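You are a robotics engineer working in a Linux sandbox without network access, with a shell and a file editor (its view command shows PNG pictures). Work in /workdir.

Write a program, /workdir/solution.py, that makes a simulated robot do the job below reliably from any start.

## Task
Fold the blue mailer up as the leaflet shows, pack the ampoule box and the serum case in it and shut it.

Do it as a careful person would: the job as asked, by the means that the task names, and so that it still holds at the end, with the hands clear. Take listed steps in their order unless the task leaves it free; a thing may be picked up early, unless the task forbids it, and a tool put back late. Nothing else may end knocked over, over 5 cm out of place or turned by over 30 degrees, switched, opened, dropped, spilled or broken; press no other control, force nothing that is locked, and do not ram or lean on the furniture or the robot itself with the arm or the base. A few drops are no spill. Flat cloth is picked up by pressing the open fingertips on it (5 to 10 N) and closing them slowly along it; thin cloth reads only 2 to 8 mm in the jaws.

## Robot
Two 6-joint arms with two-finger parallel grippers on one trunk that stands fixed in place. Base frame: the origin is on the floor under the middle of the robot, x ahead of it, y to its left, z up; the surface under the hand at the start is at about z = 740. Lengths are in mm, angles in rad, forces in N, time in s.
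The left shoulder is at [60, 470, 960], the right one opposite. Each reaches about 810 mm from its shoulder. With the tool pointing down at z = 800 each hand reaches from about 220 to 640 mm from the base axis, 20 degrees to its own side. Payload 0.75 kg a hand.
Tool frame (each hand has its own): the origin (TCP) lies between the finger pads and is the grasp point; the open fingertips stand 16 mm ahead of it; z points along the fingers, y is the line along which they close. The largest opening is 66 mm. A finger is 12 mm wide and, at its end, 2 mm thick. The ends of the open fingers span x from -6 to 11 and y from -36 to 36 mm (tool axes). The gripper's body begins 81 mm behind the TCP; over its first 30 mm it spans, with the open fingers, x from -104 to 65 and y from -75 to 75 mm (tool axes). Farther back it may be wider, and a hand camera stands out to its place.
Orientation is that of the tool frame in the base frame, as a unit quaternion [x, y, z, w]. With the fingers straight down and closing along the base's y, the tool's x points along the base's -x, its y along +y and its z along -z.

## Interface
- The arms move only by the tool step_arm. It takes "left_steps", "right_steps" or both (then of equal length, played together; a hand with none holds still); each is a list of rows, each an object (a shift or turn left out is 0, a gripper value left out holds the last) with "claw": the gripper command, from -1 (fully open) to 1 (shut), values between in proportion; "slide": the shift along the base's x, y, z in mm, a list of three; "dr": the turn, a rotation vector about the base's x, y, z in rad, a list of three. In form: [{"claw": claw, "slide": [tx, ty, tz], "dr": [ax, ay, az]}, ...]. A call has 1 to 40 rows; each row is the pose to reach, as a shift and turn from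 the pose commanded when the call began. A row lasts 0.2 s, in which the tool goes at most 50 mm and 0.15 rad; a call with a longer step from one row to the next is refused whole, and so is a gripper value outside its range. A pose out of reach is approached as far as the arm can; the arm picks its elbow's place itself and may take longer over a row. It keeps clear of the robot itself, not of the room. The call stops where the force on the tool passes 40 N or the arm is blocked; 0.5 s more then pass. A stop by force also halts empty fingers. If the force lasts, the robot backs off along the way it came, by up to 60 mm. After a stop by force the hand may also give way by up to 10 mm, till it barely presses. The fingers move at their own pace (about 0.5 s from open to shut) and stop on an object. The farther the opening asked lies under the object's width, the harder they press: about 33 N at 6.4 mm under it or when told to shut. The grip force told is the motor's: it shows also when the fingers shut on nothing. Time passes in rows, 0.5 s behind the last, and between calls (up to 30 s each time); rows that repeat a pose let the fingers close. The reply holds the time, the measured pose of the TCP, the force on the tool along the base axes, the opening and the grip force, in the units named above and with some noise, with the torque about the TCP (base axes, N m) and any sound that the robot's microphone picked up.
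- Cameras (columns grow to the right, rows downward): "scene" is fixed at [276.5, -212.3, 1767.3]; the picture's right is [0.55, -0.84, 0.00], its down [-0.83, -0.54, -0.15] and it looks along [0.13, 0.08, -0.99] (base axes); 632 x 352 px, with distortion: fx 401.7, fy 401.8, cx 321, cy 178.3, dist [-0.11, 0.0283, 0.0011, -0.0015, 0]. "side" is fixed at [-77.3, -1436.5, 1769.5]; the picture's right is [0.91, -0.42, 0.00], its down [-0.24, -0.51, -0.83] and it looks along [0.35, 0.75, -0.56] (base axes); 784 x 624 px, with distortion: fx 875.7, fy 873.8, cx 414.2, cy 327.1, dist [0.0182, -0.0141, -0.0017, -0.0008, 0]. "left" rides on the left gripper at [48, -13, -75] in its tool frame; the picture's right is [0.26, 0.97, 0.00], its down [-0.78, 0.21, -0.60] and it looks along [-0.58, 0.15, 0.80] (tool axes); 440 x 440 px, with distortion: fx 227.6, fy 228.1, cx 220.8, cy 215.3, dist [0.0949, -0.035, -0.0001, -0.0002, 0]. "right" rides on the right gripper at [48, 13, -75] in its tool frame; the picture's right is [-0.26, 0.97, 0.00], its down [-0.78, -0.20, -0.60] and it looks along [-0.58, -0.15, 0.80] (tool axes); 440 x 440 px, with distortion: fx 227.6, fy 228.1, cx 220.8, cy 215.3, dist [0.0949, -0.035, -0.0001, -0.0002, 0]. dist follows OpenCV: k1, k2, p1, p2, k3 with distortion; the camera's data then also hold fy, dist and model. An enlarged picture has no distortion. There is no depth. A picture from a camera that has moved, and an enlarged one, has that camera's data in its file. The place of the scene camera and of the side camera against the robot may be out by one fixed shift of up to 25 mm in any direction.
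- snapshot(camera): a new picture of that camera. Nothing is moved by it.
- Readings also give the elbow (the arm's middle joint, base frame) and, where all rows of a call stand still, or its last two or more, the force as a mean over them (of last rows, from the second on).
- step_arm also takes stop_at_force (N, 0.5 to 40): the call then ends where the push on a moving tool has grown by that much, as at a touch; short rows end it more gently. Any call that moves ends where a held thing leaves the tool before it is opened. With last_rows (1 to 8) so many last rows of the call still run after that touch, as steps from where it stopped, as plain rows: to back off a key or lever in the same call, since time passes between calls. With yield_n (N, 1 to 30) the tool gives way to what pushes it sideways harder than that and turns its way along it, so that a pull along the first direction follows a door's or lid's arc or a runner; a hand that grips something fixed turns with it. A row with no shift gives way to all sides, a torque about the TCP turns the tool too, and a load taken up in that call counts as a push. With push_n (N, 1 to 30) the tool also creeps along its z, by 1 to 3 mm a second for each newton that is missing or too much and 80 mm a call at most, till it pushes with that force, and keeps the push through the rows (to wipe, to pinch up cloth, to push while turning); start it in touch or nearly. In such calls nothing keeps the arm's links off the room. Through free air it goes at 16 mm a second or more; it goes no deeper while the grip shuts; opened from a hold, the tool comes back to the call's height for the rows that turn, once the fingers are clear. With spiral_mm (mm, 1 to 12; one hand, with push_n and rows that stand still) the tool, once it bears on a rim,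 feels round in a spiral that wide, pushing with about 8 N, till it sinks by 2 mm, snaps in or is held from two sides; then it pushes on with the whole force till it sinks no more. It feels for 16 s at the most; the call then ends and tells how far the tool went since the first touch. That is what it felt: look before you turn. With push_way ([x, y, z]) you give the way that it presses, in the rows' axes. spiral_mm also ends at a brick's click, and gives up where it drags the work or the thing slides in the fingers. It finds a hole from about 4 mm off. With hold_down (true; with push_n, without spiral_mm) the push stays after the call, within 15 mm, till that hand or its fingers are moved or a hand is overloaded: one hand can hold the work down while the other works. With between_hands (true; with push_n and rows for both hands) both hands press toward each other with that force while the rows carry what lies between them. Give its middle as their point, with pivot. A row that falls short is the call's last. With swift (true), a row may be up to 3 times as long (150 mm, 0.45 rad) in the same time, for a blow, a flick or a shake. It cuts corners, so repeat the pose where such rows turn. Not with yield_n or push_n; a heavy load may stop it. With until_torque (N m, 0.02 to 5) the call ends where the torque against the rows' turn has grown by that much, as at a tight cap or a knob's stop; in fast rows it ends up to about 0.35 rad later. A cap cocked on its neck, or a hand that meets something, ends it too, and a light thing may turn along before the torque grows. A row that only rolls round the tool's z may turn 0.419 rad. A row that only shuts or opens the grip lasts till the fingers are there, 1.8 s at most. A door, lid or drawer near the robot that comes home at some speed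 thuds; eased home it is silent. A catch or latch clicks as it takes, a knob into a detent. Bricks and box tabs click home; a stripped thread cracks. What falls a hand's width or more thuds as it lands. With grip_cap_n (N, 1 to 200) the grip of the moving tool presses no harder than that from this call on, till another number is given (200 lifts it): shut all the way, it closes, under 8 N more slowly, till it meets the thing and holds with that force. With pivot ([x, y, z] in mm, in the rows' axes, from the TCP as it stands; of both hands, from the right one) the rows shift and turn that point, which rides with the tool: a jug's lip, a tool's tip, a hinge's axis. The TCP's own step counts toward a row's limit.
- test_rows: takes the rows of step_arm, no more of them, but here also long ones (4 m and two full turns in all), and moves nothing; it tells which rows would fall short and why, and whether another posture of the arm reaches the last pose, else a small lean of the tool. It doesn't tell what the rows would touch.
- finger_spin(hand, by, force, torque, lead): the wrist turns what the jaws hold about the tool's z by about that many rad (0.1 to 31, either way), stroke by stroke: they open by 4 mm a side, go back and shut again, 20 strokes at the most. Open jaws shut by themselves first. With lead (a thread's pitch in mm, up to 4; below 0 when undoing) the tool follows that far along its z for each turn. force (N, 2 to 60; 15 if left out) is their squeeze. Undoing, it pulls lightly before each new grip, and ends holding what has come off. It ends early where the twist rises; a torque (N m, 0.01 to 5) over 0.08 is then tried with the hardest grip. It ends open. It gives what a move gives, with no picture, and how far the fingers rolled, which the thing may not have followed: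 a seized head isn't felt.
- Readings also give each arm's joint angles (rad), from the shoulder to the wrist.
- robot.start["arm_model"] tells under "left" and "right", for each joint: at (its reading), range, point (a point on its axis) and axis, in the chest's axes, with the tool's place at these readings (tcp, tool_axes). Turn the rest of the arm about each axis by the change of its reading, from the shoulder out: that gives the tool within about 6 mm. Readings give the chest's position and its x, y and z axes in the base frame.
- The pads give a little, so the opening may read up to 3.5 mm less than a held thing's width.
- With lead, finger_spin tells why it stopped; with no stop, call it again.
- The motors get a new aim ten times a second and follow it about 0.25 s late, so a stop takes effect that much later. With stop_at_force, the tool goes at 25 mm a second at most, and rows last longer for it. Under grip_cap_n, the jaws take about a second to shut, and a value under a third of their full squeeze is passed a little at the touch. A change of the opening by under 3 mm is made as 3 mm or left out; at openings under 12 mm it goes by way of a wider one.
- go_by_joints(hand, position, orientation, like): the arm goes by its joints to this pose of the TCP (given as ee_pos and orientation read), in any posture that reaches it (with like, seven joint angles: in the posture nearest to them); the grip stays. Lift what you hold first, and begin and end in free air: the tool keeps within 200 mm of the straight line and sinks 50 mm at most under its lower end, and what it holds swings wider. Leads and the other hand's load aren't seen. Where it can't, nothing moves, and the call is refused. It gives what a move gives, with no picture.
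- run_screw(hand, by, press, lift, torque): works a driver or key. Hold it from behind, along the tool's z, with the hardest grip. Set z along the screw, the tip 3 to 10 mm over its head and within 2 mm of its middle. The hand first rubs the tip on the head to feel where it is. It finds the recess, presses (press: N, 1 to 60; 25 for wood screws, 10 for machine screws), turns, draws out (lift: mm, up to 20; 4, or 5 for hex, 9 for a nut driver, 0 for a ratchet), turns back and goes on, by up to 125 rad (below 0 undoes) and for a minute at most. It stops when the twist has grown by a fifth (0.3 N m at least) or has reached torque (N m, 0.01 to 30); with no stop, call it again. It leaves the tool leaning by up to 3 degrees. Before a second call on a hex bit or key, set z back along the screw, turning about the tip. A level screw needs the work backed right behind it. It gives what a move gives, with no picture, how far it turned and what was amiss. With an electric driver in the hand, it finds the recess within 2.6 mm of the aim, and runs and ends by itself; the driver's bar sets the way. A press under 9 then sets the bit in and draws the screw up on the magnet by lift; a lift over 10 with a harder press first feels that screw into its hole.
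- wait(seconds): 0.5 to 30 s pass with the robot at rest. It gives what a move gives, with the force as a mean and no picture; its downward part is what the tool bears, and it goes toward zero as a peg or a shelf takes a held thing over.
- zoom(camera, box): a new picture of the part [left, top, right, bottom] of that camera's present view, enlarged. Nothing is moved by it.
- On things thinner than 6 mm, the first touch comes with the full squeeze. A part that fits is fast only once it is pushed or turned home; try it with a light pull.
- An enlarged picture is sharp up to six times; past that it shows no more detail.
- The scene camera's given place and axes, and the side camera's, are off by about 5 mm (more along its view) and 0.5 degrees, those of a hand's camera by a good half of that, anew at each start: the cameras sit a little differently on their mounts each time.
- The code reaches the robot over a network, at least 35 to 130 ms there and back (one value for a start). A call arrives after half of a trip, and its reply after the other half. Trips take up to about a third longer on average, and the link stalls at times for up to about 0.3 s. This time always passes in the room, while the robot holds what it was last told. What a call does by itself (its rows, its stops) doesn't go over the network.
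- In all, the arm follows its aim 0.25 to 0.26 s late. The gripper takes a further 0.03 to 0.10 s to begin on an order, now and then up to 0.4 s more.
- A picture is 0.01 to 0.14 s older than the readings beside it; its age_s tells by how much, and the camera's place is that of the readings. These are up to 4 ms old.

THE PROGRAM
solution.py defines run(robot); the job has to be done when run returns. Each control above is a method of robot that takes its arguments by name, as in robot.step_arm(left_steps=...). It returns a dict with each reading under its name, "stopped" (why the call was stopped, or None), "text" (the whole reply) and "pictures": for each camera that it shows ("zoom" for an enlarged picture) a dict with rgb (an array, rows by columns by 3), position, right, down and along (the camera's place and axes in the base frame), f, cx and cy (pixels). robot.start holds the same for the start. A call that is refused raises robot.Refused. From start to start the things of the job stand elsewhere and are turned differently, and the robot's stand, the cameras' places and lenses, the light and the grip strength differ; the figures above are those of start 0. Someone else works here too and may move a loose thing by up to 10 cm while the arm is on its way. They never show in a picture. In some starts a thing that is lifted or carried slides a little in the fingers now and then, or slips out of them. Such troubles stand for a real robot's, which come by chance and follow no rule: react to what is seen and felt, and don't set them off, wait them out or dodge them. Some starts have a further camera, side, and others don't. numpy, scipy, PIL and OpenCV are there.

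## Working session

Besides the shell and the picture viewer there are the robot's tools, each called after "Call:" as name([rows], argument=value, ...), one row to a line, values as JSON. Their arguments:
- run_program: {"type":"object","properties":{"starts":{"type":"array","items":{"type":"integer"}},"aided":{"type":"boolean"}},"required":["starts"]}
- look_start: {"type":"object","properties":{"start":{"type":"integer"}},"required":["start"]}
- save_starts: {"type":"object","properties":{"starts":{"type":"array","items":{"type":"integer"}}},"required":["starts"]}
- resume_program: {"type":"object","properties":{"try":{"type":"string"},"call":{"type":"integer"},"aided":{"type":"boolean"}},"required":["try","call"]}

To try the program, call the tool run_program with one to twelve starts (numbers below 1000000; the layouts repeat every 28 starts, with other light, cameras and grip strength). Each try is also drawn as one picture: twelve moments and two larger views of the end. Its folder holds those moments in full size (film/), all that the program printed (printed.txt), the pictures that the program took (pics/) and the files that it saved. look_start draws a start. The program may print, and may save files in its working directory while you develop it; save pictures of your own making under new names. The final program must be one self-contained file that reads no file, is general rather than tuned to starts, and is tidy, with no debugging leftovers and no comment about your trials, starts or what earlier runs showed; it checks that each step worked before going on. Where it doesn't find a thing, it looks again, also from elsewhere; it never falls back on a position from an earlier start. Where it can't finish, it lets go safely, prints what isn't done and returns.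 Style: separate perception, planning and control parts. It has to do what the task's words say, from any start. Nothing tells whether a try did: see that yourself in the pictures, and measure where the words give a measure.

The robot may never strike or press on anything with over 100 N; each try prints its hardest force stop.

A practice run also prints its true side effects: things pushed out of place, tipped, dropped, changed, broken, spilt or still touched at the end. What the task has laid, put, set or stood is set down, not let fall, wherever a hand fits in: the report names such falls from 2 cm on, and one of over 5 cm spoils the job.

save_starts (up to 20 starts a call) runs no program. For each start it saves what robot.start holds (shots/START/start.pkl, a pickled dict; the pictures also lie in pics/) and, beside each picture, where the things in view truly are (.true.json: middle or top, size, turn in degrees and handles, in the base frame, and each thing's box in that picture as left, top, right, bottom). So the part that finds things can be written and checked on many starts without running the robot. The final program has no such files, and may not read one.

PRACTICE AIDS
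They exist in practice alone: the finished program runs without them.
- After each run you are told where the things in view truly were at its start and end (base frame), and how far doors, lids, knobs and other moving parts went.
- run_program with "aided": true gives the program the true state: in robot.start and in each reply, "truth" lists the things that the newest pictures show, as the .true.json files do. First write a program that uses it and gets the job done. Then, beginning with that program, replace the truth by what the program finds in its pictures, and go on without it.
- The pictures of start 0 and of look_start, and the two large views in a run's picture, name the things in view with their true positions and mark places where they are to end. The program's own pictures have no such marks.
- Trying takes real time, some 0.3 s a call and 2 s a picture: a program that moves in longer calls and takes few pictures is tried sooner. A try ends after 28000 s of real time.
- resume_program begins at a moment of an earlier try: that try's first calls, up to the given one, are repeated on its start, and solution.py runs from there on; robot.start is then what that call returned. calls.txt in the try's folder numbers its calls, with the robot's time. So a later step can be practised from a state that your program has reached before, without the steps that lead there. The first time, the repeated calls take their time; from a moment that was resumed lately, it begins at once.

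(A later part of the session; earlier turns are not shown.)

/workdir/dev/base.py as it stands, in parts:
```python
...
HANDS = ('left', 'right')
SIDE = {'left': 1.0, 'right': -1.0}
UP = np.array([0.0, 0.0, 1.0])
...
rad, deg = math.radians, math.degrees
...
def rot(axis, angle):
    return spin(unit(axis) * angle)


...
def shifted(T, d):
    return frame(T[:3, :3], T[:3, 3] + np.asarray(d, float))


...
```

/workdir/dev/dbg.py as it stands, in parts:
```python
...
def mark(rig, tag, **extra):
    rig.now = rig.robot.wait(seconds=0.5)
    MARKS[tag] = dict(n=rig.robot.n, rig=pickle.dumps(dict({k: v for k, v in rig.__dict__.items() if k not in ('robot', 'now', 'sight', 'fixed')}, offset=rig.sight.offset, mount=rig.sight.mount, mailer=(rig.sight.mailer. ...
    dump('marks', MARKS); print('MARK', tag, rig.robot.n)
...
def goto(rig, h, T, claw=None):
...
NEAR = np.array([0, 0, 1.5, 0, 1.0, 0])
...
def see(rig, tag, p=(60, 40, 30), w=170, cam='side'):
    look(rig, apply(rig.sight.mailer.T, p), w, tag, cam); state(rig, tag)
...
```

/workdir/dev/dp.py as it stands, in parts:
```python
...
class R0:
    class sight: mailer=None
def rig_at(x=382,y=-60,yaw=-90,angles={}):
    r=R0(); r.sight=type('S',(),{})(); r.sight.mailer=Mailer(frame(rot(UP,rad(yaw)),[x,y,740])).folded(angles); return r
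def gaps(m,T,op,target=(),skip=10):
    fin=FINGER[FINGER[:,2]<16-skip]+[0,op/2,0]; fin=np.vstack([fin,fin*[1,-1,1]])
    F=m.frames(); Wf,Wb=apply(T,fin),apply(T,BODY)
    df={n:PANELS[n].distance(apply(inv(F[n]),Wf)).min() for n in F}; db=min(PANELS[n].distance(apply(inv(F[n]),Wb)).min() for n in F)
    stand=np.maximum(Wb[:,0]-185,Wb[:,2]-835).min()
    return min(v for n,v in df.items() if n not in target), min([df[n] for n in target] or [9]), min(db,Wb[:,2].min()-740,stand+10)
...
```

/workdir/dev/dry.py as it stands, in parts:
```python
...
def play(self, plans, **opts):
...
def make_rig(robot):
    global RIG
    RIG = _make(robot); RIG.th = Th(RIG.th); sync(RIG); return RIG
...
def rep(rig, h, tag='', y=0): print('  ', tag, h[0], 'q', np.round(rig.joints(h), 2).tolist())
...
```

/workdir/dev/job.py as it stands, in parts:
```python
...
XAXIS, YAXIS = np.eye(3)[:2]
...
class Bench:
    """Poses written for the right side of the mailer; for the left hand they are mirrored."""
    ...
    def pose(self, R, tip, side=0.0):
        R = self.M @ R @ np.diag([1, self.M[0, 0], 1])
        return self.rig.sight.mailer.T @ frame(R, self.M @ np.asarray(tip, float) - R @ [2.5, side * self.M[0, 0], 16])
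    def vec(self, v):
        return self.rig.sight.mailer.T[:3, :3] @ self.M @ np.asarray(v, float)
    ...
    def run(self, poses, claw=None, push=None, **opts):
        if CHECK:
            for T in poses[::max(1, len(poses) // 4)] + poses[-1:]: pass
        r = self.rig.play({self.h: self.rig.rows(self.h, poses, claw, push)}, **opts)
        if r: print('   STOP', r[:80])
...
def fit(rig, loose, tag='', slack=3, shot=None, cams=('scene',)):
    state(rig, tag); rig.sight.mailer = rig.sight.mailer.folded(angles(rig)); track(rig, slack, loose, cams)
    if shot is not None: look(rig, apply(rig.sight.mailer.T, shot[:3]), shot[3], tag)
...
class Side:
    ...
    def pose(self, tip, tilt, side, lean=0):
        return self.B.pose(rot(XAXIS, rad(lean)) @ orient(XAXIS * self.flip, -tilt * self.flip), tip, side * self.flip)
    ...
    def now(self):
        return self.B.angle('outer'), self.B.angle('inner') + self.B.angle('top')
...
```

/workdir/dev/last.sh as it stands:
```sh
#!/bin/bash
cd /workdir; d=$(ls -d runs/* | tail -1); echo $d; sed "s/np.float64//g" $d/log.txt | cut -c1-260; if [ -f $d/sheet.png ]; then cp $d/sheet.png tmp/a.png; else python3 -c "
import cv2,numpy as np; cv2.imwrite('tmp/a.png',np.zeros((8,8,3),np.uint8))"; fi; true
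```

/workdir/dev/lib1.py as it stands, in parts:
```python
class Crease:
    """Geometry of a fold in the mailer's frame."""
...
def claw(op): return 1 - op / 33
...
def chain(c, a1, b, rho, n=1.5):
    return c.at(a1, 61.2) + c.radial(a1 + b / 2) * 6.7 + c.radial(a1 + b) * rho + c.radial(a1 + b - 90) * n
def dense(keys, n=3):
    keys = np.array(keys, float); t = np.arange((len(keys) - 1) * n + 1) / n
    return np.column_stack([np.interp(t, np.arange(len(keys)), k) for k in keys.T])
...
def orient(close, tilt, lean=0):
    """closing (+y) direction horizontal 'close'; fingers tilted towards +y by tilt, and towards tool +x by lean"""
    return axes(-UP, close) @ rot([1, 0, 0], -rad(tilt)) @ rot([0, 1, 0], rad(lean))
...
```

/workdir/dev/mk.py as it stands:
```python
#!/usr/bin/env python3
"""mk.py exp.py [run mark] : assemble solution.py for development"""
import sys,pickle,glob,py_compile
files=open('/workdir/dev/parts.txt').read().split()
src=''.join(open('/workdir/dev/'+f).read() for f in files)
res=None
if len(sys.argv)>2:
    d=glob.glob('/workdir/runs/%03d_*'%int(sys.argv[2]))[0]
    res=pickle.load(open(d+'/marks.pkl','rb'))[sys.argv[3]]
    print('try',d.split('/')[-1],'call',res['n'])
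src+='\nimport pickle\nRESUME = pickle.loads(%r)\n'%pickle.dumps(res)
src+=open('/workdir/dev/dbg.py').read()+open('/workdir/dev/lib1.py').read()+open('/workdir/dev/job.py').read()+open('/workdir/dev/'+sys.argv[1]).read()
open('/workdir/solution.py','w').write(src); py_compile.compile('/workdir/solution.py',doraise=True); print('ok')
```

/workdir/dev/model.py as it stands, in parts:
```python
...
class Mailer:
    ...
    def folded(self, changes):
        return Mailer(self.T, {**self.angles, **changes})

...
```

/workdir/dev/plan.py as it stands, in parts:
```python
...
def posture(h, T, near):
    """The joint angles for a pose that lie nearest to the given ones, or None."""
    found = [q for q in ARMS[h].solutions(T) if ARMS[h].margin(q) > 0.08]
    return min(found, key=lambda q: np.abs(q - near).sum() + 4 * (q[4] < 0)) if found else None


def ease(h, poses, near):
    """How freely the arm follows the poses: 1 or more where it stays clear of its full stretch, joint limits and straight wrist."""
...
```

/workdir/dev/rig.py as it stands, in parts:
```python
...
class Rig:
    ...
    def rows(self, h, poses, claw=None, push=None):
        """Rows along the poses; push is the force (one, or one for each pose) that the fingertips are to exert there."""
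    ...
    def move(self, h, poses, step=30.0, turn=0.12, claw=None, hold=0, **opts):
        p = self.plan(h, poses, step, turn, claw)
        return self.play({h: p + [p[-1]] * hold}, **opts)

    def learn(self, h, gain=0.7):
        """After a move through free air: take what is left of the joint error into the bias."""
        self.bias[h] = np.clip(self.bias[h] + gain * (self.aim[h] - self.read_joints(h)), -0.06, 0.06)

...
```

View /workdir/tmp/leaf.png

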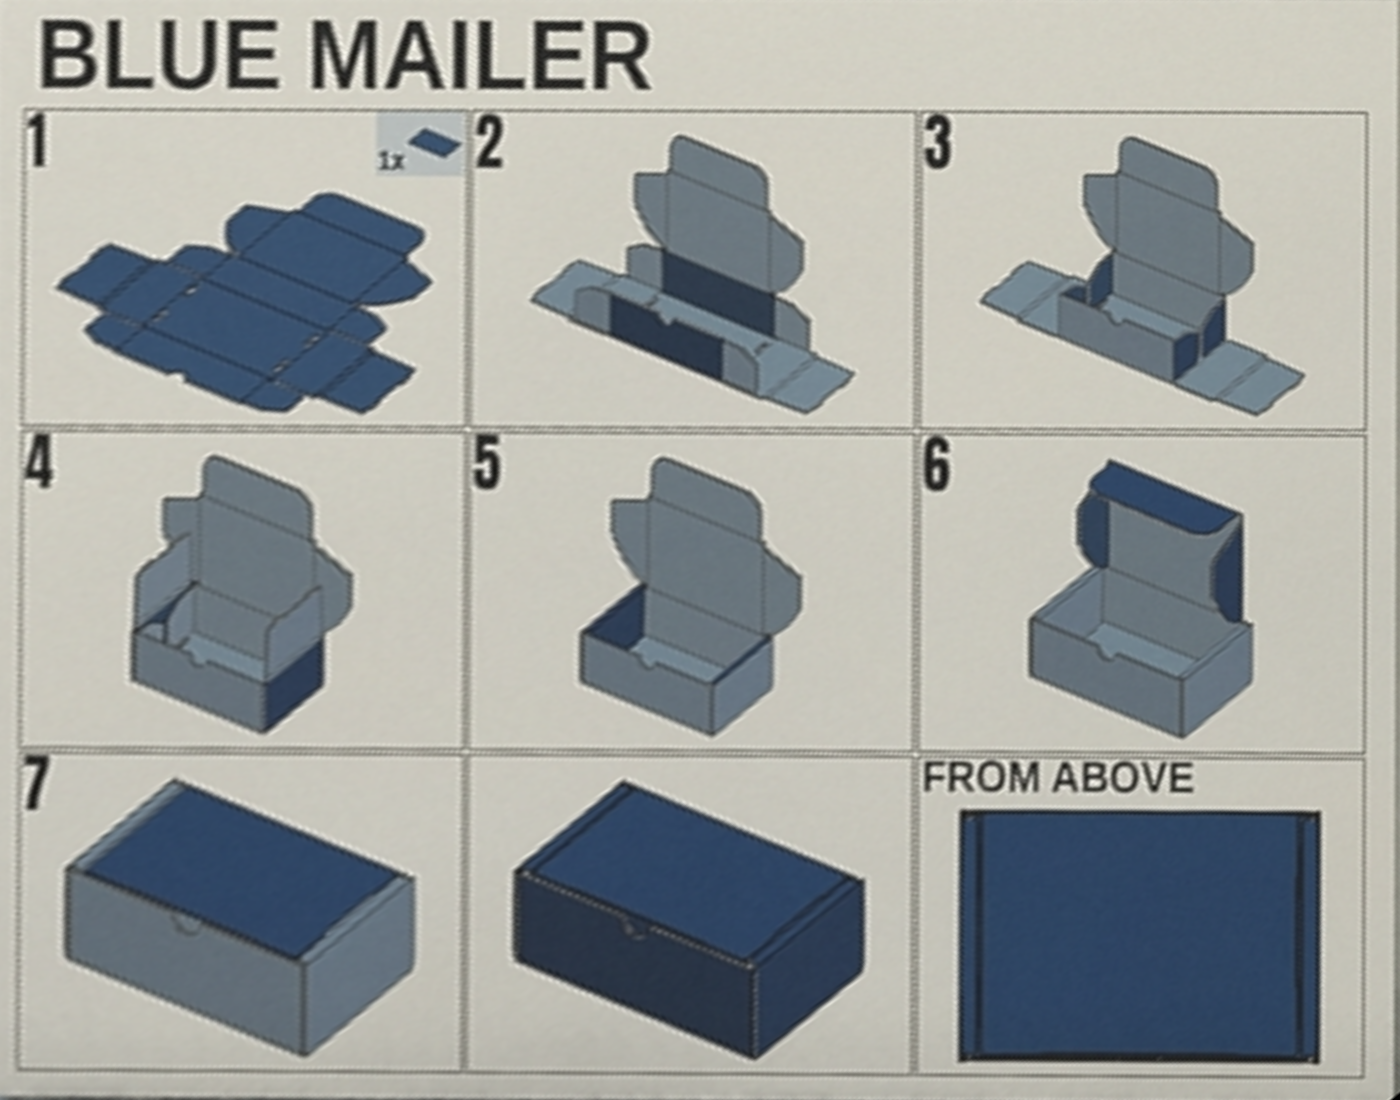

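```bash
cd /workdir; dev/last.sh
```

```text
runs/045_start1
   pin body:L 10 [ 2.1  3.9 23.7]
[] t=452 ([382.0, -57.0, 741.0], -90.0, 0) BW=53 FW=61 LBE=-1 LWT=5 RBE=75 RFE=78 RIW=5 RLW=14 RWT=7
   track [382.1 -56.5] yaw -89.8 [525. 490.] {'B': (53, (0.2)), 'F': (61, (0.4))}
[left back ear] t=462 ([382.0, -57.0, 741.0], -90.0, 0) BW=50 FW=61 LBE=154 LIW=3 LWT=5 RBE=75 RFE=78 RWT=7
[rest] t=465 ([382.0, -57.0, 741.0], -90.0, 0) BW=50 FW=61 LBE=80 LIW=3 LWT=5 RBE=75 RFE=78 RWT=7
   track [382.2 -56. ] yaw -89.7 [550. 514.] {'LBE': (81, (1.0)), 'B': (50, (0.2))}
[left front ear] t=473 ([382.0, -57.0, 741.0], -90.0, 0) BW=50 FW=56 LBE=80 LFE=144 LIW=3 LWT=5 RBE=75 RFE=78 RIW=5 RWT=7
[rest] t=477 ([382.0, -57.0, 741.0], -90.0, 0) BW=50 FW=56 LBE=80 LFE=75 LIW=3 LWT=5 RBE=75 RFE=78 RIW=5 RWT=7
   track [381.9 -56.5] yaw -89.7 [545. 506.] {'LFE': (75, (2.8)), 'F': (57, (0.5))}
[] t=477 ([382.0, -57.0, 741.0], -90.0, 0) BW=50 FW=56 LBE=80 LFE=75 LIW=3 LWT=5 RBE=75 RFE=78 RIW=5 RWT=7
   track [381.4 -56.1] yaw -89.7 [548. 509.] {'B': (50, (0.2)), 'F': (57, (0.5))}
MARK ears 356
  hook l tip [-72.   19.1  73.4] aim [-73.3  19.2  70.7] F [-3.3 -3.1  8.1] q 1.76 1.00 -2.30 op 65.5  
[hook] t=484 ([382.0, -58.0, 741.0], -90.0, 0) BW=50 FW=56 LBE=80 LFE=75 LIW=3 LWT=5 RBE=75 RFE=78 RWT=7
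  drag l tip [-69.1 -18.4  72.7] aim [-73.2 -16.1  64.6] F [ 0.7 -0.9  8.2] q 1.81 1.05 -2.21 op 64.5  
[drag] t=487 ([382.0, -58.0, 741.0], -90.0, 0) BW=88 FW=56 LBE=85 LFE=75 LWT=5 RBE=75 RFE=78 RWT=7
  both l tip [-70.1 -21.7  63.5] aim [-75.2 -20.1  53.2] F [ 0.5 -0.9  9.4] q 1.86 0.99 -2.41 op 64.5  
[both] t=489 ([382.0, -58.0, 741.0], -90.0, 0) BW=90 FW=56 LBE=85 LFE=75 LWT=5 RBE=75 RFE=78 RWT=7
  cinched l tip [-53.9  -1.   56.5] aim [-61.6  -6.6  31.2] F [4.3 5.1 9.3] q 1.99 0.89 -2.60 op 19.5  
[cinched] t=492 ([382.0, -58.0, 741.0], -90.0, 0) BW=82 FW=92 LBE=102 LFE=103 LWT=5 RBE=75 RFE=78 RWT=7
[] t=504 ([381.0, -57.0, 741.0], -90.0, 0) BW=82 FW=92 LBE=102 LFE=102 LIW=3 LWT=5 RBE=75 RFE=78
   track [381.7 -55.6] yaw -89.9 [583. 568.] {'B': (82, (0.1)), 'F': (92, (0.4))}
MARK g 387
[A1] t=515 ([382.0, -57.0, 744.0], -90.0, 1) BW=82 FW=89 LBE=103 LFE=104 LOW=2 RBE=75 RFE=80 RIW=20 RLW=14 ROW=21 RWT=38
[rest] t=519 ([381.0, -57.0, 741.0], -90.0, 0) BW=82 FW=89 LBE=101 LFE=102 LIW=3 LWT=5 RIW=8 RLW=14 RWT=16
   track [381.7 -55.4] yaw -89.8 [535. 462.] {}
[A2] t=532 ([381.0, -57.0, 741.0], -90.0, 0) BW=82 FW=90 LBE=101 LFE=102 LIW=3 LWT=5 RBE=75 RFE=78 RLW=14
[A3] t=535 ([381.0, -57.0, 741.0], -90.0, 0) BW=82 FW=90 LBE=101 LFE=102 LWT=5 RBE=75 RFE=78 RLW=14 ROW=6
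[rest] t=537 ([381.0, -57.0, 741.0], -90.0, 0) BW=82 FW=90 LBE=101 LFE=102 LIW=3 LWT=5 RBE=75 RFE=78 RLW=14
   track [382.1 -54.8] yaw -89.9 [397. 385.] {'B': (82, (0.1)), 'F': (89, (0.4))}
MARK prefold 424
```

View /workdir/tmp/a.png

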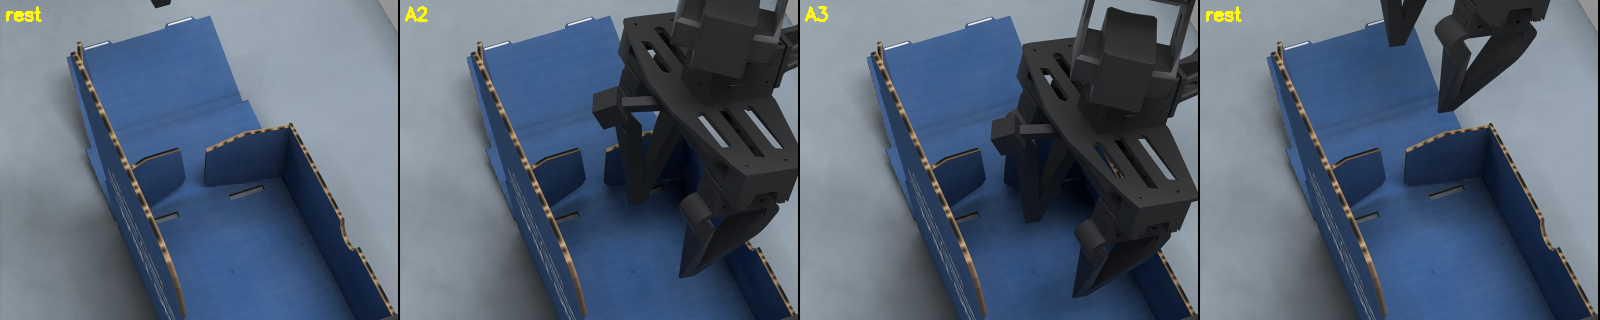

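```bash
cd /workdir/dev; cat dp.py t6.py off.py; cat see.py
```

```text
"""offline search for tool orientations along a tip path"""
exec(open('/workdir/dev/off.py').read())
class Spy: pass
RESUME=None
for f in ('dbg.py','lib1.py','job.py'): exec(open('/workdir/dev/'+f).read())
class R0:
    class sight: mailer=None
def rig_at(x=382,y=-60,yaw=-90,angles={}):
    r=R0(); r.sight=type('S',(),{})(); r.sight.mailer=Mailer(frame(rot(UP,rad(yaw)),[x,y,740])).folded(angles); return r
def gaps(m,T,op,target=(),skip=10):
    fin=FINGER[FINGER[:,2]<16-skip]+[0,op/2,0]; fin=np.vstack([fin,fin*[1,-1,1]])
    F=m.frames(); Wf,Wb=apply(T,fin),apply(T,BODY)
    df={n:PANELS[n].distance(apply(inv(F[n]),Wf)).min() for n in F}; db=min(PANELS[n].distance(apply(inv(F[n]),Wb)).min() for n in F)
    stand=np.maximum(Wb[:,0]-185,Wb[:,2]-835).min()
    return min(v for n,v in df.items() if n not in target), min([df[n] for n in target] or [9]), min(db,Wb[:,2].min()-740,stand+10)
def R_of(az,tilt,roll):
    d=dirn(az,tilt); return rot(d,rad(roll))@axes(d,[math.cos(rad(az+270)),math.sin(rad(az+270)),0])
exec(open('/workdir/dev/dp.py').read())
base={'right top':8,'right inner':5,'back':62,'right back ear':78,'right wing':14}
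def test(name,keys):
    print(name)
    for e,r,s,az,tilt,roll in keys:
        R=R_of(az,tilt,roll); sc=[]
        for w in (58,72):
            rig=rig_at(angles={**base,'front':w,'right front ear':max(e,0)})
            tip=on('right front ear',{'front':w,'right front ear':e},[89.8+r,-59-s,-2])
            es=min(ease(h,[Bench(rig,h).pose(R,tip)],NEAR) for h in HANDS)
            sc.append((*gaps(rig.sight.mailer,Bench(rig,'right').pose(R,tip),0,['right front ear'],14),es))
        print('  ',e,az,tilt,roll,np.min(sc,0))
test('A',[(e,r,s,az,t,180) for e,r,s,az,t in ((-18,38,40,178,50),(20,38,38,180,52),(60,38,34,182,55),(100,38,30,185,56),(130,35,30,190,58),(152,32,30,195,58))])
test('B',[(e,r,s,az,t,0) for e,r,s,az,t in ((-18,38,40,178,38),(20,38,38,180,38),(60,38,34,182,36),(100,38,34,185,30),(130,38,34,195,25),(152,38,34,205,20))])
test('C',[(e,r,s,az,t,0) for e,r,s,az,t in ((-22,40,40,180,30),(20,40,38,180,30),(60,40,36,180,30),(100,40,34,180,30),(130,40,34,180,30),(152,38,34,180,30))])
import sys,pickle,glob,os,time
for f in open('/workdir/dev/parts.txt').read().split(): exec(open('/workdir/dev/'+f).read())
np.set_printoptions(precision=1, suppress=True, linewidth=200)
def mkcam(d):
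    c=Camera.__new__(Camera); c.rgb,c.T,c.K,c.dist=d['rgb'],d['T'].copy(),d['K'],d['dist']; return c
def load(p): return pickle.load(open(p,'rb'))
def rectify(c,M,x0,x1,y0,y1,s,z=3,T=None):
    X,Y=np.meshgrid(np.arange(x0,x1,1/s),np.arange(y1,y0,-1/s))
    px=c.project(apply(M,np.column_stack([X.ravel(),Y.ravel(),np.full(X.size,z)])),T).astype(np.float32)
    return cv2.remap(c.rgb,px[:,0].reshape(X.shape),px[:,1].reshape(X.shape),cv2.INTER_CUBIC)
def save(n,im): cv2.imwrite('/workdir/tmp/'+n+'.png',np.ascontiguousarray(im[:,:,::-1]))
def overlay(view,mailer,T,scale=1):
    im=cv2.resize(view.cam.rgb,None,fx=scale,fy=scale,interpolation=cv2.INTER_CUBIC)
    names,flat,px,nrm=view.borders(mailer,T)
    w,ok,plain=view.match(px,nrm,3)
    for p,o,d,pl in zip(px,ok,w,plain):
        if pl or o: cv2.circle(im,tuple(np.round((p+.5)*scale-.5).astype(int)),1,(255,255,0) if o and abs(d)<1.8 else (255,0,0),-1)
    return im
def grid(ims,n):
    H=max(i.shape[0] for i in ims); W=max(i.shape[1] for i in ims)
    ims=[np.pad(i,((0,H-i.shape[0]),(0,W-i.shape[1]),(0,0))) for i in ims]
    ims=ims+[0*ims[0]]*(-len(ims)%n); return np.vstack([np.hstack(ims[i:i+n]) for i in range(0,len(ims),n)])


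class Camera:
    def __init__(self, pic):
        self.rgb = pic['rgb']
        self.T = frame(Rot.from_matrix(np.column_stack([pic['right'], pic['down'], pic['along']])).as_matrix(), pic['position'])
        self.K = np.array([[pic['f'], 0, pic['cx']], [0, pic.get('fy', pic['f']), pic['cy']], [0, 0, 1.0]])
        self.dist = np.array(pic.get('dist', np.zeros(5)), float)

    def project(self, pts, T=None):
        return self.pixels(apply(inv(self.T if T is None else T), np.atleast_2d(pts)))

    def pixels(self, c):
        z = np.maximum(c[:, 2], 1e-3)
        x, y = c[:, 0] / z, c[:, 1] / z
        k1, k2, p1, p2, k3 = self.dist
        r2 = np.minimum(x * x + y * y, 2.2)
        g = 1 + r2 * (k1 + r2 * (k2 + r2 * k3))
        u = x * g + 2 * p1 * x * y + p2 * (r2 + 2 * x * x)
        v = y * g + p1 * (r2 + 2 * y * y) + 2 * p2 * x * y
        return np.column_stack([self.K[0, 0] * u + self.K[0, 2], self.K[1, 1] * v + self.K[1, 2]])

    def on_plane(self, px, z, T=None):
        T = self.T if T is None else T
        n = cv2.undistortPoints(np.asarray(px, float).reshape(-1, 1, 2), self.K, self.dist).reshape(-1, 2)
        d = np.column_stack([n, np.ones(len(n))]) @ T[:3, :3].T
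        return T[:3, 3] + d * ((z - T[2, 3]) / np.minimum(d[:, 2], -1e-3))[:, None]


def sample(image, px):
    px = np.asarray(px, np.float32)
    return cv2.remap(image, px[..., 0], px[..., 1], cv2.INTER_LINEAR, borderMode=cv2.BORDER_CONSTANT, borderValue=np.nan)


def blueness(rgb):
    return np.log((rgb[..., 2] + 8) / (rgb[..., 0] + 8))


def table_colour(cam):
    """The bare table's colour in a picture that shows the flat blank on it."""
    px = np.mgrid[2:cam.rgb.shape[1]:3, 2:cam.rgb.shape[0]:3].reshape(2, -1).T
    at, rgb = cam.on_plane(px, TABLE_Z), cam.rgb[px[:, 1], px[:, 0]].astype(float)
    rgb = rgb[(np.abs(at[:, 0] - 420) < 200) & (np.abs(at[:, 1] + 100) < 420)]
    rgb = rgb[rgb.max(1) > 0.5 * np.percentile(rgb.max(1), 90)]
    return np.median(rgb[blueness(rgb) < np.percentile(blueness(rgb), 97) - 0.3], axis=0)


class View:
    """A picture, balanced so that the table is grey, and prepared for finding the borders of blue faces."""

    def __init__(self, name, cam, grey, joints=None):
        self.name, self.cam, self.joints = name, cam, joints
        self.rgb = cv2.GaussianBlur(cam.rgb.astype(np.float32), (0, 0), 0.7) * (160 / grey).astype(np.float32)
        self.blue = blueness(self.rgb)
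        dark = ((self.rgb.max(2) < 85) & (self.blue < 0.27)).astype(np.uint8)
        self.robot = cv2.dilate(cv2.morphologyEx(dark, cv2.MORPH_OPEN, np.ones((7, 7))), np.ones((5, 5))).astype(np.float32)

    def borders(self, mailer, T, only=None):
        """Visible border points of the model seen from T: panel numbers, flat points, pixels, normals out of the blue."""
        cam, pick = self.cam, slice(None) if only is None else np.isin(EDGE_PANEL, [NAMES.index(n) for n in only])
        frames = inv(T) @ np.array(list(mailer.frames().values()))
        panel, flat = EDGE_PANEL[pick], EDGE_POINT[pick]
        at = np.einsum('nij,nj->ni', frames[panel, :3, :3], flat) + frames[panel, :3, 3]
        along = np.einsum('nij,nj->ni', frames[panel, :3, :3], EDGE_TANGENT[pick])
        px = cam.pixels(at)
        size = np.array(cam.rgb.shape[1::-1])
        keep = (at[:, 2] > 20) & (np.hypot(at[:, 0], at[:, 1]) < 1.4 * at[:, 2]) & (px > 3).all(1) & (px < size - 4).all(1)
        panel, flat, at, along, px = panel[keep], flat[keep], at[keep], along[keep], px[keep]
        across = np.cross(at, along)
        across /= np.linalg.norm(across, axis=1, keepdims=True)
        normal = cam.pixels(at + along * 0.2) - px
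        normal = normal[:, ::-1] * [1, -1] / (np.linalg.norm(normal, axis=1, keepdims=True) + 1e-9)
        normal *= np.sign(((cam.pixels(at + across * 0.2) - px) * normal).sum(1))[:, None]
        pixel = np.maximum(at[:, 2] / cam.K[0, 0], 0.3)[:, None]
        kind, depth = mailer.cast(T[:3, 3], np.vstack([at + across * pixel * k for k in (-2.0, -0.7, 0.7, 2.0)]) @ T[:3, :3].T)
        blue, depth = kind.reshape(4, -1) == BLUE, depth.reshape(4, -1)
        near = np.minimum(depth[1], depth[2]) > 1 - 6 / np.linalg.norm(at, axis=1)
        keep = (blue[0] == blue[1]) & (blue[2] == blue[3]) & (blue[1] != blue[2]) & near
        normal *= np.where(blue[1], 1, -1)[:, None]
        return panel[keep], flat[keep], px[keep], normal[keep]

    def match(self, px, normal, reach):
        """How far along each normal the blue ends, whether such an end is seen, and whether the point is in plain view."""
        if not len(px):
            return np.zeros(0), np.zeros(0, bool), np.zeros(0, bool)
        s = np.arange(-reach - 3, reach + 3.1, 0.5)
        at = px[:, None] + normal[:, None] * s[None, :, None]
        blue, robot = sample(self.blue, at), sample(self.robot, at)
        fall = np.nan_to_num(blue[:, :-6] - blue[:, 6:])
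        fall[(blue[:, :-6] < 0.3) | (blue[:, 6:] > 0.38) | ~(robot[:, 6:] < 0.5)] = 0
        i = np.clip(np.argmax(fall * (1 - 0.4 * (s[3:-3] / (reach + 1)) ** 2), axis=1), 3, fall.shape[1] - 4)
        rows = np.arange(len(px))[:, None]
        window = i[:, None] + 3 + np.arange(-5, 6)
        step = np.maximum(np.nan_to_num(blue[rows, window[:, :-1]] - blue[rows, window[:, 1:]]), 0) ** 2
        where = (step * (s[window[:, :-1]] + 0.25)).sum(1) / (step.sum(1) + 1e-9)
        return where, fall[rows[:, 0], i] > 0.18, robot[:, len(s) // 2] < 0.5


def fit_borders(views, state, spread, reaches):
    """Parameters x with state(x) = (mailer, camera poses) that lay the model's borders on the pictures' borders.

    Returns x, its covariance, and for each view and panel the counts of border points in plain view and of those that fit."""
    def relative(x):
        mailer, poses = state(x)
        return np.array([inv(T) for T in poses])[:, None] @ np.array(list(mailer.frames().values()))

    x, spread = np.zeros(len(spread)), np.asarray(spread, float)
    for reach in reaches:
        (mailer, poses), frames = state(x), relative(x)
        slopes = np.array([(relative(x + d * 1e-3) - frames) / 1e-3 for d in np.diag(spread)])
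        counts, r, J = np.zeros((len(views), len(NAMES), 2)), [], []
        for k, (view, T) in enumerate(zip(views, poses)):
            panel, flat, px, normal = view.borders(mailer, T)
            where, seen, plain = view.match(px, normal, reach)
            np.add.at(counts[k], panel, np.column_stack([plain, seen & (np.abs(where) < 1.8)]))
            panel, flat = panel[seen], np.column_stack([flat[seen], np.ones(seen.sum())])
            at = np.einsum('nij,nj->ni', frames[k, panel, :3], flat)
            lever = np.column_stack([((view.cam.pixels(at + d * 0.01) - px[seen]) * normal[seen]).sum(1) / 0.01 for d in np.eye(3)])
            r.append(-where[seen])
            J.append(np.einsum('ni,pnij,nj->np', lever, slopes[:, k, panel, :3], flat))
        r, J, z, dz = np.concatenate(r), np.vstack(J), x / spread, np.zeros(len(x))
        for soft in np.geomspace(reach / 2, max(0.7, reach / 8), 5):
            w = 0.5 / (1 + ((r + J @ dz) / soft) ** 2) ** 2 / max(1.0, soft) ** 2
            H = J.T @ (J * w[:, None]) + np.eye(len(x))
            dz = -np.linalg.solve(H, J.T @ (w * r) + z)
        x = (z + dz) * spread
    return x, np.linalg.inv(H) * np.outer(spread, spread), counts


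class Sight:
    """What is known from the pictures: the mailer, and the errors of the arms' joints and of the cameras' mounts."""
    OFFSET = [0.02, 0.01, 0.01, 0.05, 0.05, 0.05]
    MOUNT = {'left': [2, 2, 4, 0.005, 0.005, 0.005], 'right': [2, 2, 4, 0.005, 0.005, 0.005], 'scene': [15, 15, 18, 0.01, 0.01, 0.01]}
    JITTER = np.array([0.5, 0.5, 0.5, 0.002, 0.002, 0.002])

    def __init__(self):
        self.mailer = None
        self.offset = {h: np.zeros(6) for h in HANDS}
        self.mount = {name: np.zeros(6) for name in self.MOUNT}

    def eye(self, view, offset=None, mount=None):
        """Where the camera truly stood."""
        T = view.cam.T @ nudge((mount or self.mount)[view.name])
        if view.name not in HANDS:
            return T
        arm = ARMS[view.name]
        return arm.forward(view.joints + (offset or self.offset)[view.name]) @ inv(arm.forward(view.joints)) @ T

    def calibrate(self, views, reaches):
        def split(x):
            offset = {h: self.offset[h] + x[3 + 6 * i:9 + 6 * i] for i, h in enumerate(HANDS)}
            mount = {n: self.mount[n] + x[15 + 6 * i:21 + 6 * i] for i, n in enumerate(self.MOUNT)}
            return self.mailer.moved(x), offset, mount

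        def state(x):
            mailer, offset, mount = split(x)
            return mailer, [self.eye(v, offset, mount) for v in views]

        spread = np.concatenate([[15, 15, 0.03], self.OFFSET, self.OFFSET, *self.MOUNT.values()])
        x, _, counts = fit_borders(views, state, spread, reaches)
        self.mailer, self.offset, self.mount = split(x)
        return counts.sum(1)

    def refine(self, views, mailer, slack, loose, reaches):
        """Fits the mailer's place (slack in mm) and its creases (loose: how many degrees each may be off)."""
        eyes, n = [self.eye(v) for v in views], 3 + len(loose)

        def state(x):
            folded = mailer.moved(x).folded({name: mailer.angles[name] + d for name, d in zip(loose, x[3:])})
            return folded, [T @ nudge(x[n + 6 * k:]) for k, T in enumerate(eyes)]

        spread = np.concatenate([[slack, slack, slack / 120], list(loose.values()), np.tile(self.JITTER, len(views))])
        x, cov, counts = fit_borders(views, state, spread, reaches)
        return state(x)[0], dict(zip(['x', 'y', 'yaw', *loose], np.sqrt(np.diag(cov)))), dict(zip(NAMES, counts.sum(0)))

    def score(self, views, mailer, only=None, reach=3):
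        """Border points that are seen where the model has them, less those that are missed."""
        total = 0.0
        for view in views:
            _, _, px, normal = view.borders(mailer, self.eye(view), only)
            where, seen, plain = view.match(px, normal, reach)
            total += (seen * (1.6 - (where / (reach + 1)) ** 2) - 0.6 * (plain | seen)).sum()
        return total
```

```bash
cd /workdir/dev; cat > t7.py <<'E'
exec(open('/workdir/dev/dp.py').read())
base={'back':84,'front':90,'right back ear':80,'right front ear':80,'right wing':14}
keys=[(0,10),(20,32),(50,62),(70,75),(88,90),(90,110)]
c=Crease(rig_at(),[93.2,0,1.5],[1,0,0],1)
for flip in (1,-1):
  for tilt in (25,35,45,55,65):
    for az in (160,180,200,220):
        out=[]
        for a,b in keys:
            rig=rig_at(angles={**base,'right outer':a,'right top':b*.65,'right inner':b*.35})
            R=rot(UP,rad(az-180))@orient(XAXIS*flip,-tilt*flip)
            tip=chain(c,a,b,54)+[0,-10,0]
            T={h:Bench(rig,h).pose(R,tip,33*flip) for h in HANDS}
            es=min(ease(h,[T[h]],NEAR) for h in HANDS)
            q=posture('right',T['right'],NEAR)
            g=gaps(rig.sight.mailer,T['right'],66,['right inner','right top'])
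            out.append('%4.1f %2.0f %2.0f q5=%4.1f'%(es,min(g[0],99),min(g[2],99),q[5] if q is not None else 9))
        print(flip,tilt,az,' | '.join(out))
E
python3 t7.py
```

```text
1 25 160  0.9 48 46 q5=-0.1 |  1.2 28 58 q5=-2.8 |  1.5 43 49 q5=-2.4 |  1.5 42 24 q5=-2.3 |  1.4 34 22 q5=-2.2 |  1.2 18 19 q5=-2.2
1 25 180  1.3 48 53 q5= 2.8 |  1.7 45 58 q5=-0.0 |  1.4 46 34 q5=-2.8 |  1.8 43 23 q5=-2.7 |  1.7 39 21 q5=-2.7 |  1.6 21 19 q5=-2.7
1 25 200  0.6 48 49 q5= 2.6 |  1.4 58 41 q5= 2.8 |  1.0 33 30 q5=-0.0 |  1.7 29 17 q5= 0.1 |  2.0 34 13 q5= 0.1 |  1.9 17 11 q5= 0.1
1 25 220  2.2 49 42 q5= 2.4 |  1.3 66 33 q5= 2.6 |  1.6 16 26 q5= 2.8 |  1.0 21 11 q5= 2.9 |  0.8 23  6 q5= 2.9 |  1.0 17  4 q5= 2.9
1 35 160  0.8 58 65 q5= 2.4 |  0.9 39 78 q5= 2.9 |  1.1 50 55 q5=-2.8 |  1.0 47 34 q5=-2.7 |  0.9 29 28 q5=-2.7 |  0.8  9 26 q5=-2.8
1 35 180  1.3 58 65 q5= 2.5 |  1.5 49 77 q5= 2.8 |  1.5 48 41 q5=-0.0 |  1.7 40 19 q5= 0.1 |  1.5 31 19 q5= 0.1 |  1.4 11 16 q5=-0.0
1 35 200  1.9 58 63 q5= 2.4 |  1.2 60 56 q5= 2.6 |  1.3 32 27 q5= 2.9 |  0.7 23 11 q5= 3.0 |  0.6 28  6 q5= 3.0 |  0.9  9  4 q5= 2.9
1 35 220  2.5 59 47 q5= 2.3 |  2.4 66 39 q5= 2.4 |  0.9 13 19 q5= 2.7 |  2.1 10  0 q5= 2.7 |  1.9 15  0 q5= 2.8 |  1.9  9  0 q5= 2.7
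1 45 160  1.2 66 49 q5= 2.0 |  0.9 48 73 q5= 2.4 |  0.7 56 64 q5= 2.8 |  0.7 44 37 q5= 2.9 |  0.6 21 34 q5= 2.7 |  0.5  1 32 q5= 2.6
1 45 180  1.6 67 49 q5= 2.2 |  1.6 56 78 q5= 2.5 |  1.6 50 46 q5= 2.7 |  1.5 39 13 q5= 2.8 |  1.4 22 13 q5= 2.8 |  1.3  3 11 q5= 2.7
1 45 200  2.2 67 49 q5= 2.2 |  2.3 64 70 q5= 2.4 |  1.0 33 27 q5= 2.7 |  2.2 17  2 q5= 2.7 |  2.2 21  0 q5= 2.7 |  2.2  1  0 q5= 2.7
1 45 220  2.8 62 49 q5= 2.2 |  3.0 64 45 q5= 2.3 |  1.8 13 14 q5= 2.5 |  1.1  0  0 q5= 2.6 |  0.8  5  0 q5= 2.6 |  1.0  1  0 q5= 2.6
1 55 160  1.8 67 31 q5= 1.8 |  1.4 57 64 q5= 2.1 |  0.9 55 73 q5= 2.3 |  0.8 40 39 q5= 2.3 |  0.7 13 34 q5= 2.2 |  0.8  0 29 q5= 2.1
1 55 180  2.1 72 31 q5= 2.0 |  2.0 64 79 q5= 2.2 |  1.7 50 53 q5= 2.4 |  1.6 39  9 q5= 2.5 |  1.5 13  8 q5= 2.4 |  1.5  1  6 q5= 2.3
1 55 200  2.6 67 31 q5= 2.1 |  2.6 67 67 q5= 2.3 |  2.5 34 31 q5= 2.5 |  1.9 13  0 q5= 2.5 |  1.7 13  0 q5= 2.5 |  2.1  0  0 q5= 2.5
1 55 220  2.8 62 31 q5= 2.1 |  3.3 63 53 q5= 2.2 |  2.6 13 12 q5= 2.4 |  1.9  0  0 q5= 2.5 |  1.6  0  0 q5= 2.5 |  1.5  0  0 q5= 2.5
1 65 160  2.5 68 13 q5= 1.7 |  2.1 65 54 q5= 1.9 |  1.5 52 69 q5= 2.0 |  1.3 33 42 q5= 2.0 |  1.3  3 33 q5= 1.9 |  1.4  0 26 q5= 1.8
1 65 180  2.6 72 13 q5= 1.9 |  2.4 69 71 q5= 2.0 |  2.1 51 57 q5= 2.2 |  1.9 33 11 q5= 2.2 |  1.8  4  5 q5= 2.2 |  1.9  0  4 q5= 2.1
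1 65 200  3.0 68 13 q5= 2.0 |  3.0 65 65 q5= 2.2 |  2.8 35 33 q5= 2.3 |  2.7 13  0 q5= 2.4 |  2.6  3  0 q5= 2.3 |  2.4  0  0 q5= 2.3
1 65 220  2.2 63 13 q5= 2.1 |  3.0 61 51 q5= 2.2 |  2.9 13 13 q5= 2.4 |  2.2  0  0 q5= 2.4 |  1.4  0  0 q5= 2.4 |  1.1  0  0 q5= 2.4
-1 25 160  0.9 48 44 q5=-0.1 |  1.2 25 56 q5= 0.3 |  1.5 39 47 q5= 0.7 |  1.5 38 10 q5= 0.9 |  1.4 35  0 q5= 0.9 |  1.2 17  0 q5= 0.9
-1 25 180  1.4 45 48 q5=-0.3 |  1.7 41 63 q5=-0.0 |  1.9 42 27 q5= 0.3 |  1.9 38  2 q5= 0.4 |  1.7 39  0 q5= 0.4 |  1.6 21  0 q5= 0.4
-1 25 200  1.8 48 40 q5=-0.5 |  2.1 53 33 q5=-0.3 |  2.3 28  2 q5=-0.0 |  2.3 25  0 q5= 0.1 |  2.2 30  0 q5= 0.1 |  2.1 18  0 q5= 0.1
-1 25 220  2.2 49  5 q5=-0.7 |  2.6 66 16 q5=-0.5 |  2.8 12  0 q5=-0.3 |  2.7 18  0 q5=-0.2 |  1.6 19  0 q5=-0.2 |  1.7 17  0 q5=-0.2
-1 35 160  0.8 58 65 q5=-0.7 |  0.9 37 75 q5=-0.2 |  1.1 47 62 q5= 0.3 |  1.0 45 30 q5= 0.5 |  0.9 29  0 q5= 0.5 |  0.8  9  0 q5= 0.3
-1 35 180  1.4 56 65 q5=-0.7 |  1.5 47 77 q5=-0.4 |  1.7 45 46 q5=-0.0 |  1.7 35  3 q5= 0.1 |  1.5 31  0 q5= 0.1 |  1.4 11  0 q5= 0.0
-1 35 200  2.0 58 60 q5=-0.7 |  2.2 56 52 q5=-0.5 |  2.4 27 13 q5=-0.3 |  2.3 18  0 q5=-0.2 |  2.2 24  0 q5=-0.2 |  2.1  9  0 q5=-0.2
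-1 35 220  2.5 59 25 q5=-0.8 |  2.8 64 25 q5=-0.7 |  3.0  8  0 q5=-0.5 |  2.8  7  0 q5=-0.4 |  1.9 11  0 q5=-0.4 |  1.7  9  0 q5=-0.4
-1 45 160  1.2 67 49 q5=-1.1 |  0.9 47 74 q5=-0.7 |  0.8 54 72 q5=-0.3 |  0.7 44 36 q5=-0.3 |  0.6 21  1 q5=-0.4 |  0.5  1  0 q5=-0.6
-1 45 180  1.6 67 49 q5=-0.9 |  1.7 54 78 q5=-0.7 |  1.6 47 54 q5=-0.4 |  1.5 34 16 q5=-0.3 |  1.4 22  0 q5=-0.4 |  1.4  3  0 q5=-0.4
-1 45 200  2.2 66 49 q5=-0.9 |  2.4 60 70 q5=-0.7 |  2.4 28 31 q5=-0.5 |  2.3 13  0 q5=-0.4 |  2.3 17  0 q5=-0.4 |  2.2  1  0 q5=-0.5
-1 45 220  2.9 61 44 q5=-0.9 |  3.0 63 36 q5=-0.8 |  3.2  8  0 q5=-0.6 |  2.7  0  0 q5=-0.5 |  1.9  2  0 q5=-0.5 |  1.6  0  0 q5=-0.5
-1 55 160  1.8 67 31 q5=-1.3 |  1.4 57 72 q5=-1.0 |  1.0 55 76 q5=-0.8 |  0.8 40 41 q5=-0.8 |  0.7 13  2 q5=-1.0 |  0.8  0  0 q5=-1.1
-1 55 180  2.1 72 31 q5=-1.1 |  2.0 62 79 q5=-0.9 |  1.7 48 60 q5=-0.7 |  1.6 34 14 q5=-0.7 |  1.5 13  0 q5=-0.7 |  1.5  1  0 q5=-0.8
-1 55 200  2.6 67 31 q5=-1.0 |  2.6 65 76 q5=-0.9 |  2.5 30 39 q5=-0.7 |  2.4  9  2 q5=-0.6 |  2.4 12  0 q5=-0.6 |  2.3  0  0 q5=-0.7
-1 55 220  2.7 62 31 q5=-1.0 |  3.3 62 52 q5=-0.9 |  3.2  8 15 q5=-0.7 |  2.5  0  0 q5=-0.6 |  1.6  0  0 q5=-0.6 |  1.3  0  0 q5=-0.7
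-1 65 160  2.4 68 13 q5=-1.5 |  2.1 65 70 q5=-1.3 |  1.5 52 75 q5=-1.1 |  1.4 33 44 q5=-1.1 |  1.3  3  3 q5=-1.2 |  1.4  0  1 q5=-1.3
-1 65 180  2.6 72 13 q5=-1.3 |  2.4 69 71 q5=-1.1 |  2.1 49 66 q5=-0.9 |  1.9 33 16 q5=-0.9 |  1.8  4  0 q5=-1.0 |  1.9  0  0 q5=-1.0
-1 65 200  2.9 68 13 q5=-1.1 |  3.0 65 71 q5=-1.0 |  2.8 31 42 q5=-0.8 |  2.7  9  0 q5=-0.8 |  2.6  3  0 q5=-0.8 |  2.3  0  0 q5=-0.8
-1 65 220  2.2 62 13 q5=-1.1 |  2.9 60 59 q5=-0.9 |  2.8  9 23 q5=-0.8 |  2.1  0  0 q5=-0.7 |  1.3  0  0 q5=-0.7 |  1.0  0  0 q5=-0.7
```

```bash
cd /workdir/dev
cat >> job.py <<'E'
def roll_a(rig, h, Y=-12):
    s = Side(rig, h); c = s.c; B = s.B; shot = (-SIDE[h] * 100, 0, 50, 130)
    def P(a, b, t, out=0, up=0):
        tip = chain(c, a, b, 48, 1.5 + max(0, 12 * math.sin(rad(90 - t - a - b)))) + [out, Y, up]; tip[2] = max(tip[2], 2)
        return B.pose(rot(UP, rad(-5)) @ orient(XAXIS, -t), tip, 33)
    goto(rig, h, P(0, 8, 52, 40, 60), claw=-1); rig.move(h, P(0, 8, 52, 25, 10), 15); rig.learn(h)
    rig.move(h, [P(0, 8, 52, 18), P(0, 8, 52)], 5)
    for keys in ([(0, 8, 52), (10, 22, 52), (20, 32, 52), (35, 50, 52)], [(35, 50, 52), (55, 62, 50), (75, 75, 48)], [(75, 75, 48), (90, 90, 46), (92, 106, 45)]):
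        B.run([P(*k) for k in dense(keys, 5)]); see(rig, 'A %d %d' % keys[-1][:2], shot[:3], 110); rep(rig, h, '', -33 * SIDE[h])
    rig.move(h, [P(90, 90, 46, 0, 10), P(70, 70, 48, 10, 10), P(50, 50, 50, 25, 10), P(40, 40, 50, 70, 10)], 15); fit(rig, {'back': 8, 'front': 8}, 'rest', shot=shot)
E
cat > e31.py <<'E'
def main(robot):
    rig = make_rig(robot); h = 'right'; fake = 'Fake' in globals()
    if fake: rig.sight.mailer = rig.sight.mailer.folded({'back': 84, 'front': 90})
    roll_a(rig, h); mark(rig, 'A')
    s = Side(rig, h); B = s.Bp; shot = lambda t: see(rig, t, (90, 0, 45), 90)
    goto(rig, h, shifted(B(52, 55, 8), s.B.vec([110, -20, 30])))
    rig.move(h, [shifted(B(52, 55, 8, n=25), UP * 20), B(52, 55, 8, n=12)], 15, claw=-1); rig.learn(h)
    rig.move(h, [B(*k) for k in dense([(52, 55, 8), (60, 65, 8), (75, 80, 8), (90, 100, 8), (90, 120, 5)])], 15); rep(rig, h, 'B', 33); shot('B120')
    rig.move(h, [B(*k) for k in dense([(90, 120, 5), (90, 140, 0)])], 15); rep(rig, h, 'B', 33); shot('B140')
    rig.play({h: rig.rows(h, [B(90, 140, 0, o) for o in (60, 52, 45, 40)], claw=[claw(o) for o in (60, 52, 45, 40)])}); shot('40'); mark(rig, 'B')
    for o, z in ((32, 27), (24, 24), (17, 22), (12, 21), (8, 20), (3, 20)):
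        rig.play({h: rig.rows(h, [s.pose([95.5, 0, z], 0, o / 2, 14)] * 3, claw=claw(o))}); rep(rig, h, 'sq', -o / 2); print('   grip', rig.now['right_finger_force']); shot(str(o))
    rig.move(h, s.pose([95.5, 0, 20], 0, 4, 14), claw=claw(40), hold=3); shot('open')
E
python3 mk.py e31.py 45 g; python3 dry.py | grep -v ' q ' | awk '!s[$0]++'
```

```text
try 045_start1 call 387
ok
   grip 0.2
```

Call:
resume_program(try="045_start1", call=387, aided=true)

```text
start 1: the program ran to its end; ended at 577 s after 96 calls; force stops 0; side effects: trial box right inner is still touched; trial box left front ear is still touched; trial box left back ear is still touched; picture: runs/046_start1/film.png
truly, at the start (base frame, mm): blue mailer middle [380.0, -159.0, 741.0], turned -94.0 degrees; ampoule box middle [359.0, 198.0, 749.0], turned 43.0 degrees; blue mailer inside top [384.0, -160.0, 743.0], turned -94.0 degrees; serum case middle [412.0, -496.0, 749.0], turned 93.0 degrees; blue mailer left inner wall middle [392.0, 31.0, 741.0], turned to 0.0 degrees (shut 90.0, open 0.0); blue mailer left wall top middle [390.0, -2.0, 741.0], turned to 0.0 degrees (shut 90.0, open 0.0); blue mailer left outer wall middle [388.0, -36.0, 741.0], turned to -0.0 degrees (shut 90.0, open 0.0); blue mailer left front ear middle [299.0, -38.0, 741.0], turned to -0.0 degrees (shut 90.0, open 0.0); blue mailer right inner wall middle [367.0, -350.0, 741.0], turned to 0.0 degrees (shut 90.0, open 0.0); blue mailer right wall top middle [369.0, -317.0, 741.0], turned to 0.0 degrees (shut 90.0, open 0.0); blue mailer left back ear middle [475.0, -49.0, 741.0], turned to 0.0 degrees (shut 90.0, open 0.0); blue mailer right outer wall middle [372.0, -283.0, 741.0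], turned to -0.0 degrees (shut 90.0, open 0.0); blue mailer right back ear middle [460.0, -281.0, 741.0], turned to 0.0 degrees (shut 90.0, open 0.0); blue mailer right front ear middle [284.0, -269.0, 741.0], turned to -0.0 degrees (shut 90.0, open 0.0); blue mailer front wall middle [291.0, -154.0, 741.0], turned to 0.0 degrees (shut 90.0, open 0.0); blue mailer back wall middle [469.0, -165.0, 741.0], turned to -0.0 degrees (shut 90.0, open 0.0)
truly, at the end (base frame, mm): blue mailer middle [382.0, -55.0, 741.0], turned -89.0 degrees; ampoule box middle [555.0, 246.0, 749.0], turned 45.0 degrees; blue mailer inside top [386.0, -55.0, 743.0], turned -89.0 degrees; serum case middle [412.0, -496.0, 749.0], turned 93.0 degrees; blue mailer right outer wall middle [382.0, -149.0, 772.0], turned to 88.8 degrees (shut 90.0, open 0.0); blue mailer right inner wall middle [382.0, -134.0, 776.0], turned to 93.5 degrees (shut 90.0, open 0.0); blue mailer right wall top middle [382.0, -146.0, 804.0], turned to 71.3 degrees (shut 90.0, open 0.0); blue mailer left front ear middle [347.0, 28.0, 771.0], turned to 105.3 degrees (shut 90.0, open 0.0); blue mailer left back ear middle [417.0, 29.0, 773.0], turned to 103.7 degrees (shut 90.0, open 0.0); blue mailer left outer wall middle [380.0, 69.0, 742.0], turned to 0.5 degrees (shut 90.0, open 0.0); blue mailer front wall middle [322.0, -55.0, 772.0], turned to 89.6 degrees (shut 90.0, open 0.0); blue mailer back wall middle [444.0, -54.0, 772.0], turned to 84.2 degrees (shut 90.0, open 0.0); blue mailer left lid wing middle [452.0, 51.0, 860.0], turned to 0.1 degrees (shut 90.0, open 0.0); blue mailer left wall top middle [380.0, 103.0, 742.0], turned to 5.0 degrees (shut 90.0, open 0.0); blue mailer lid middle [453.0, -54.0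, 859.0], turned to -0.5 degrees (shut 90.0, open 0.0); blue mailer right lid wing middle [449.0, -158.0, 861.0], turned to 13.7 degrees (shut 90.0, open 0.0)
truly, parts that move: blue mailer left inner wall turns from 90 (shut) to 0 (open) degrees: 0 at the start, 0 to 3 on the way, 3 at the end; blue mailer left wall top turns from 90 (shut) to 0 (open) degrees: 0 at the start, -0.2 to 5 on the way, 5 at the end; blue mailer left outer wall turns from 90 (shut) to 0 (open) degrees: -0 at the start, -0.7 to 1.6 on the way, 0.5 at the end; blue mailer left front ear turns from 90 (shut) to 0 (open) degrees: -0 at the start, -0.9 to 144.3 on the way, 105.3 at the end; blue mailer right inner wall turns from 90 (shut) to 0 (open) degrees: 0 at the start, 0 to 110.7 on the way, 93.5 at the end; blue mailer right wall top turns from 90 (shut) to 0 (open) degrees: 0 at the start, 0 to 90.1 on the way, 71.3 at the end; blue mailer left back ear turns from 90 (shut) to 0 (open) degrees: 0 at the start, -1.4 to 154 on the way, 103.7 at the end; blue mailer right outer wall turns from 90 (shut) to 0 (open) degrees: -0 at the start, -0 to 90.4 on the way, 88.8 at the end
```

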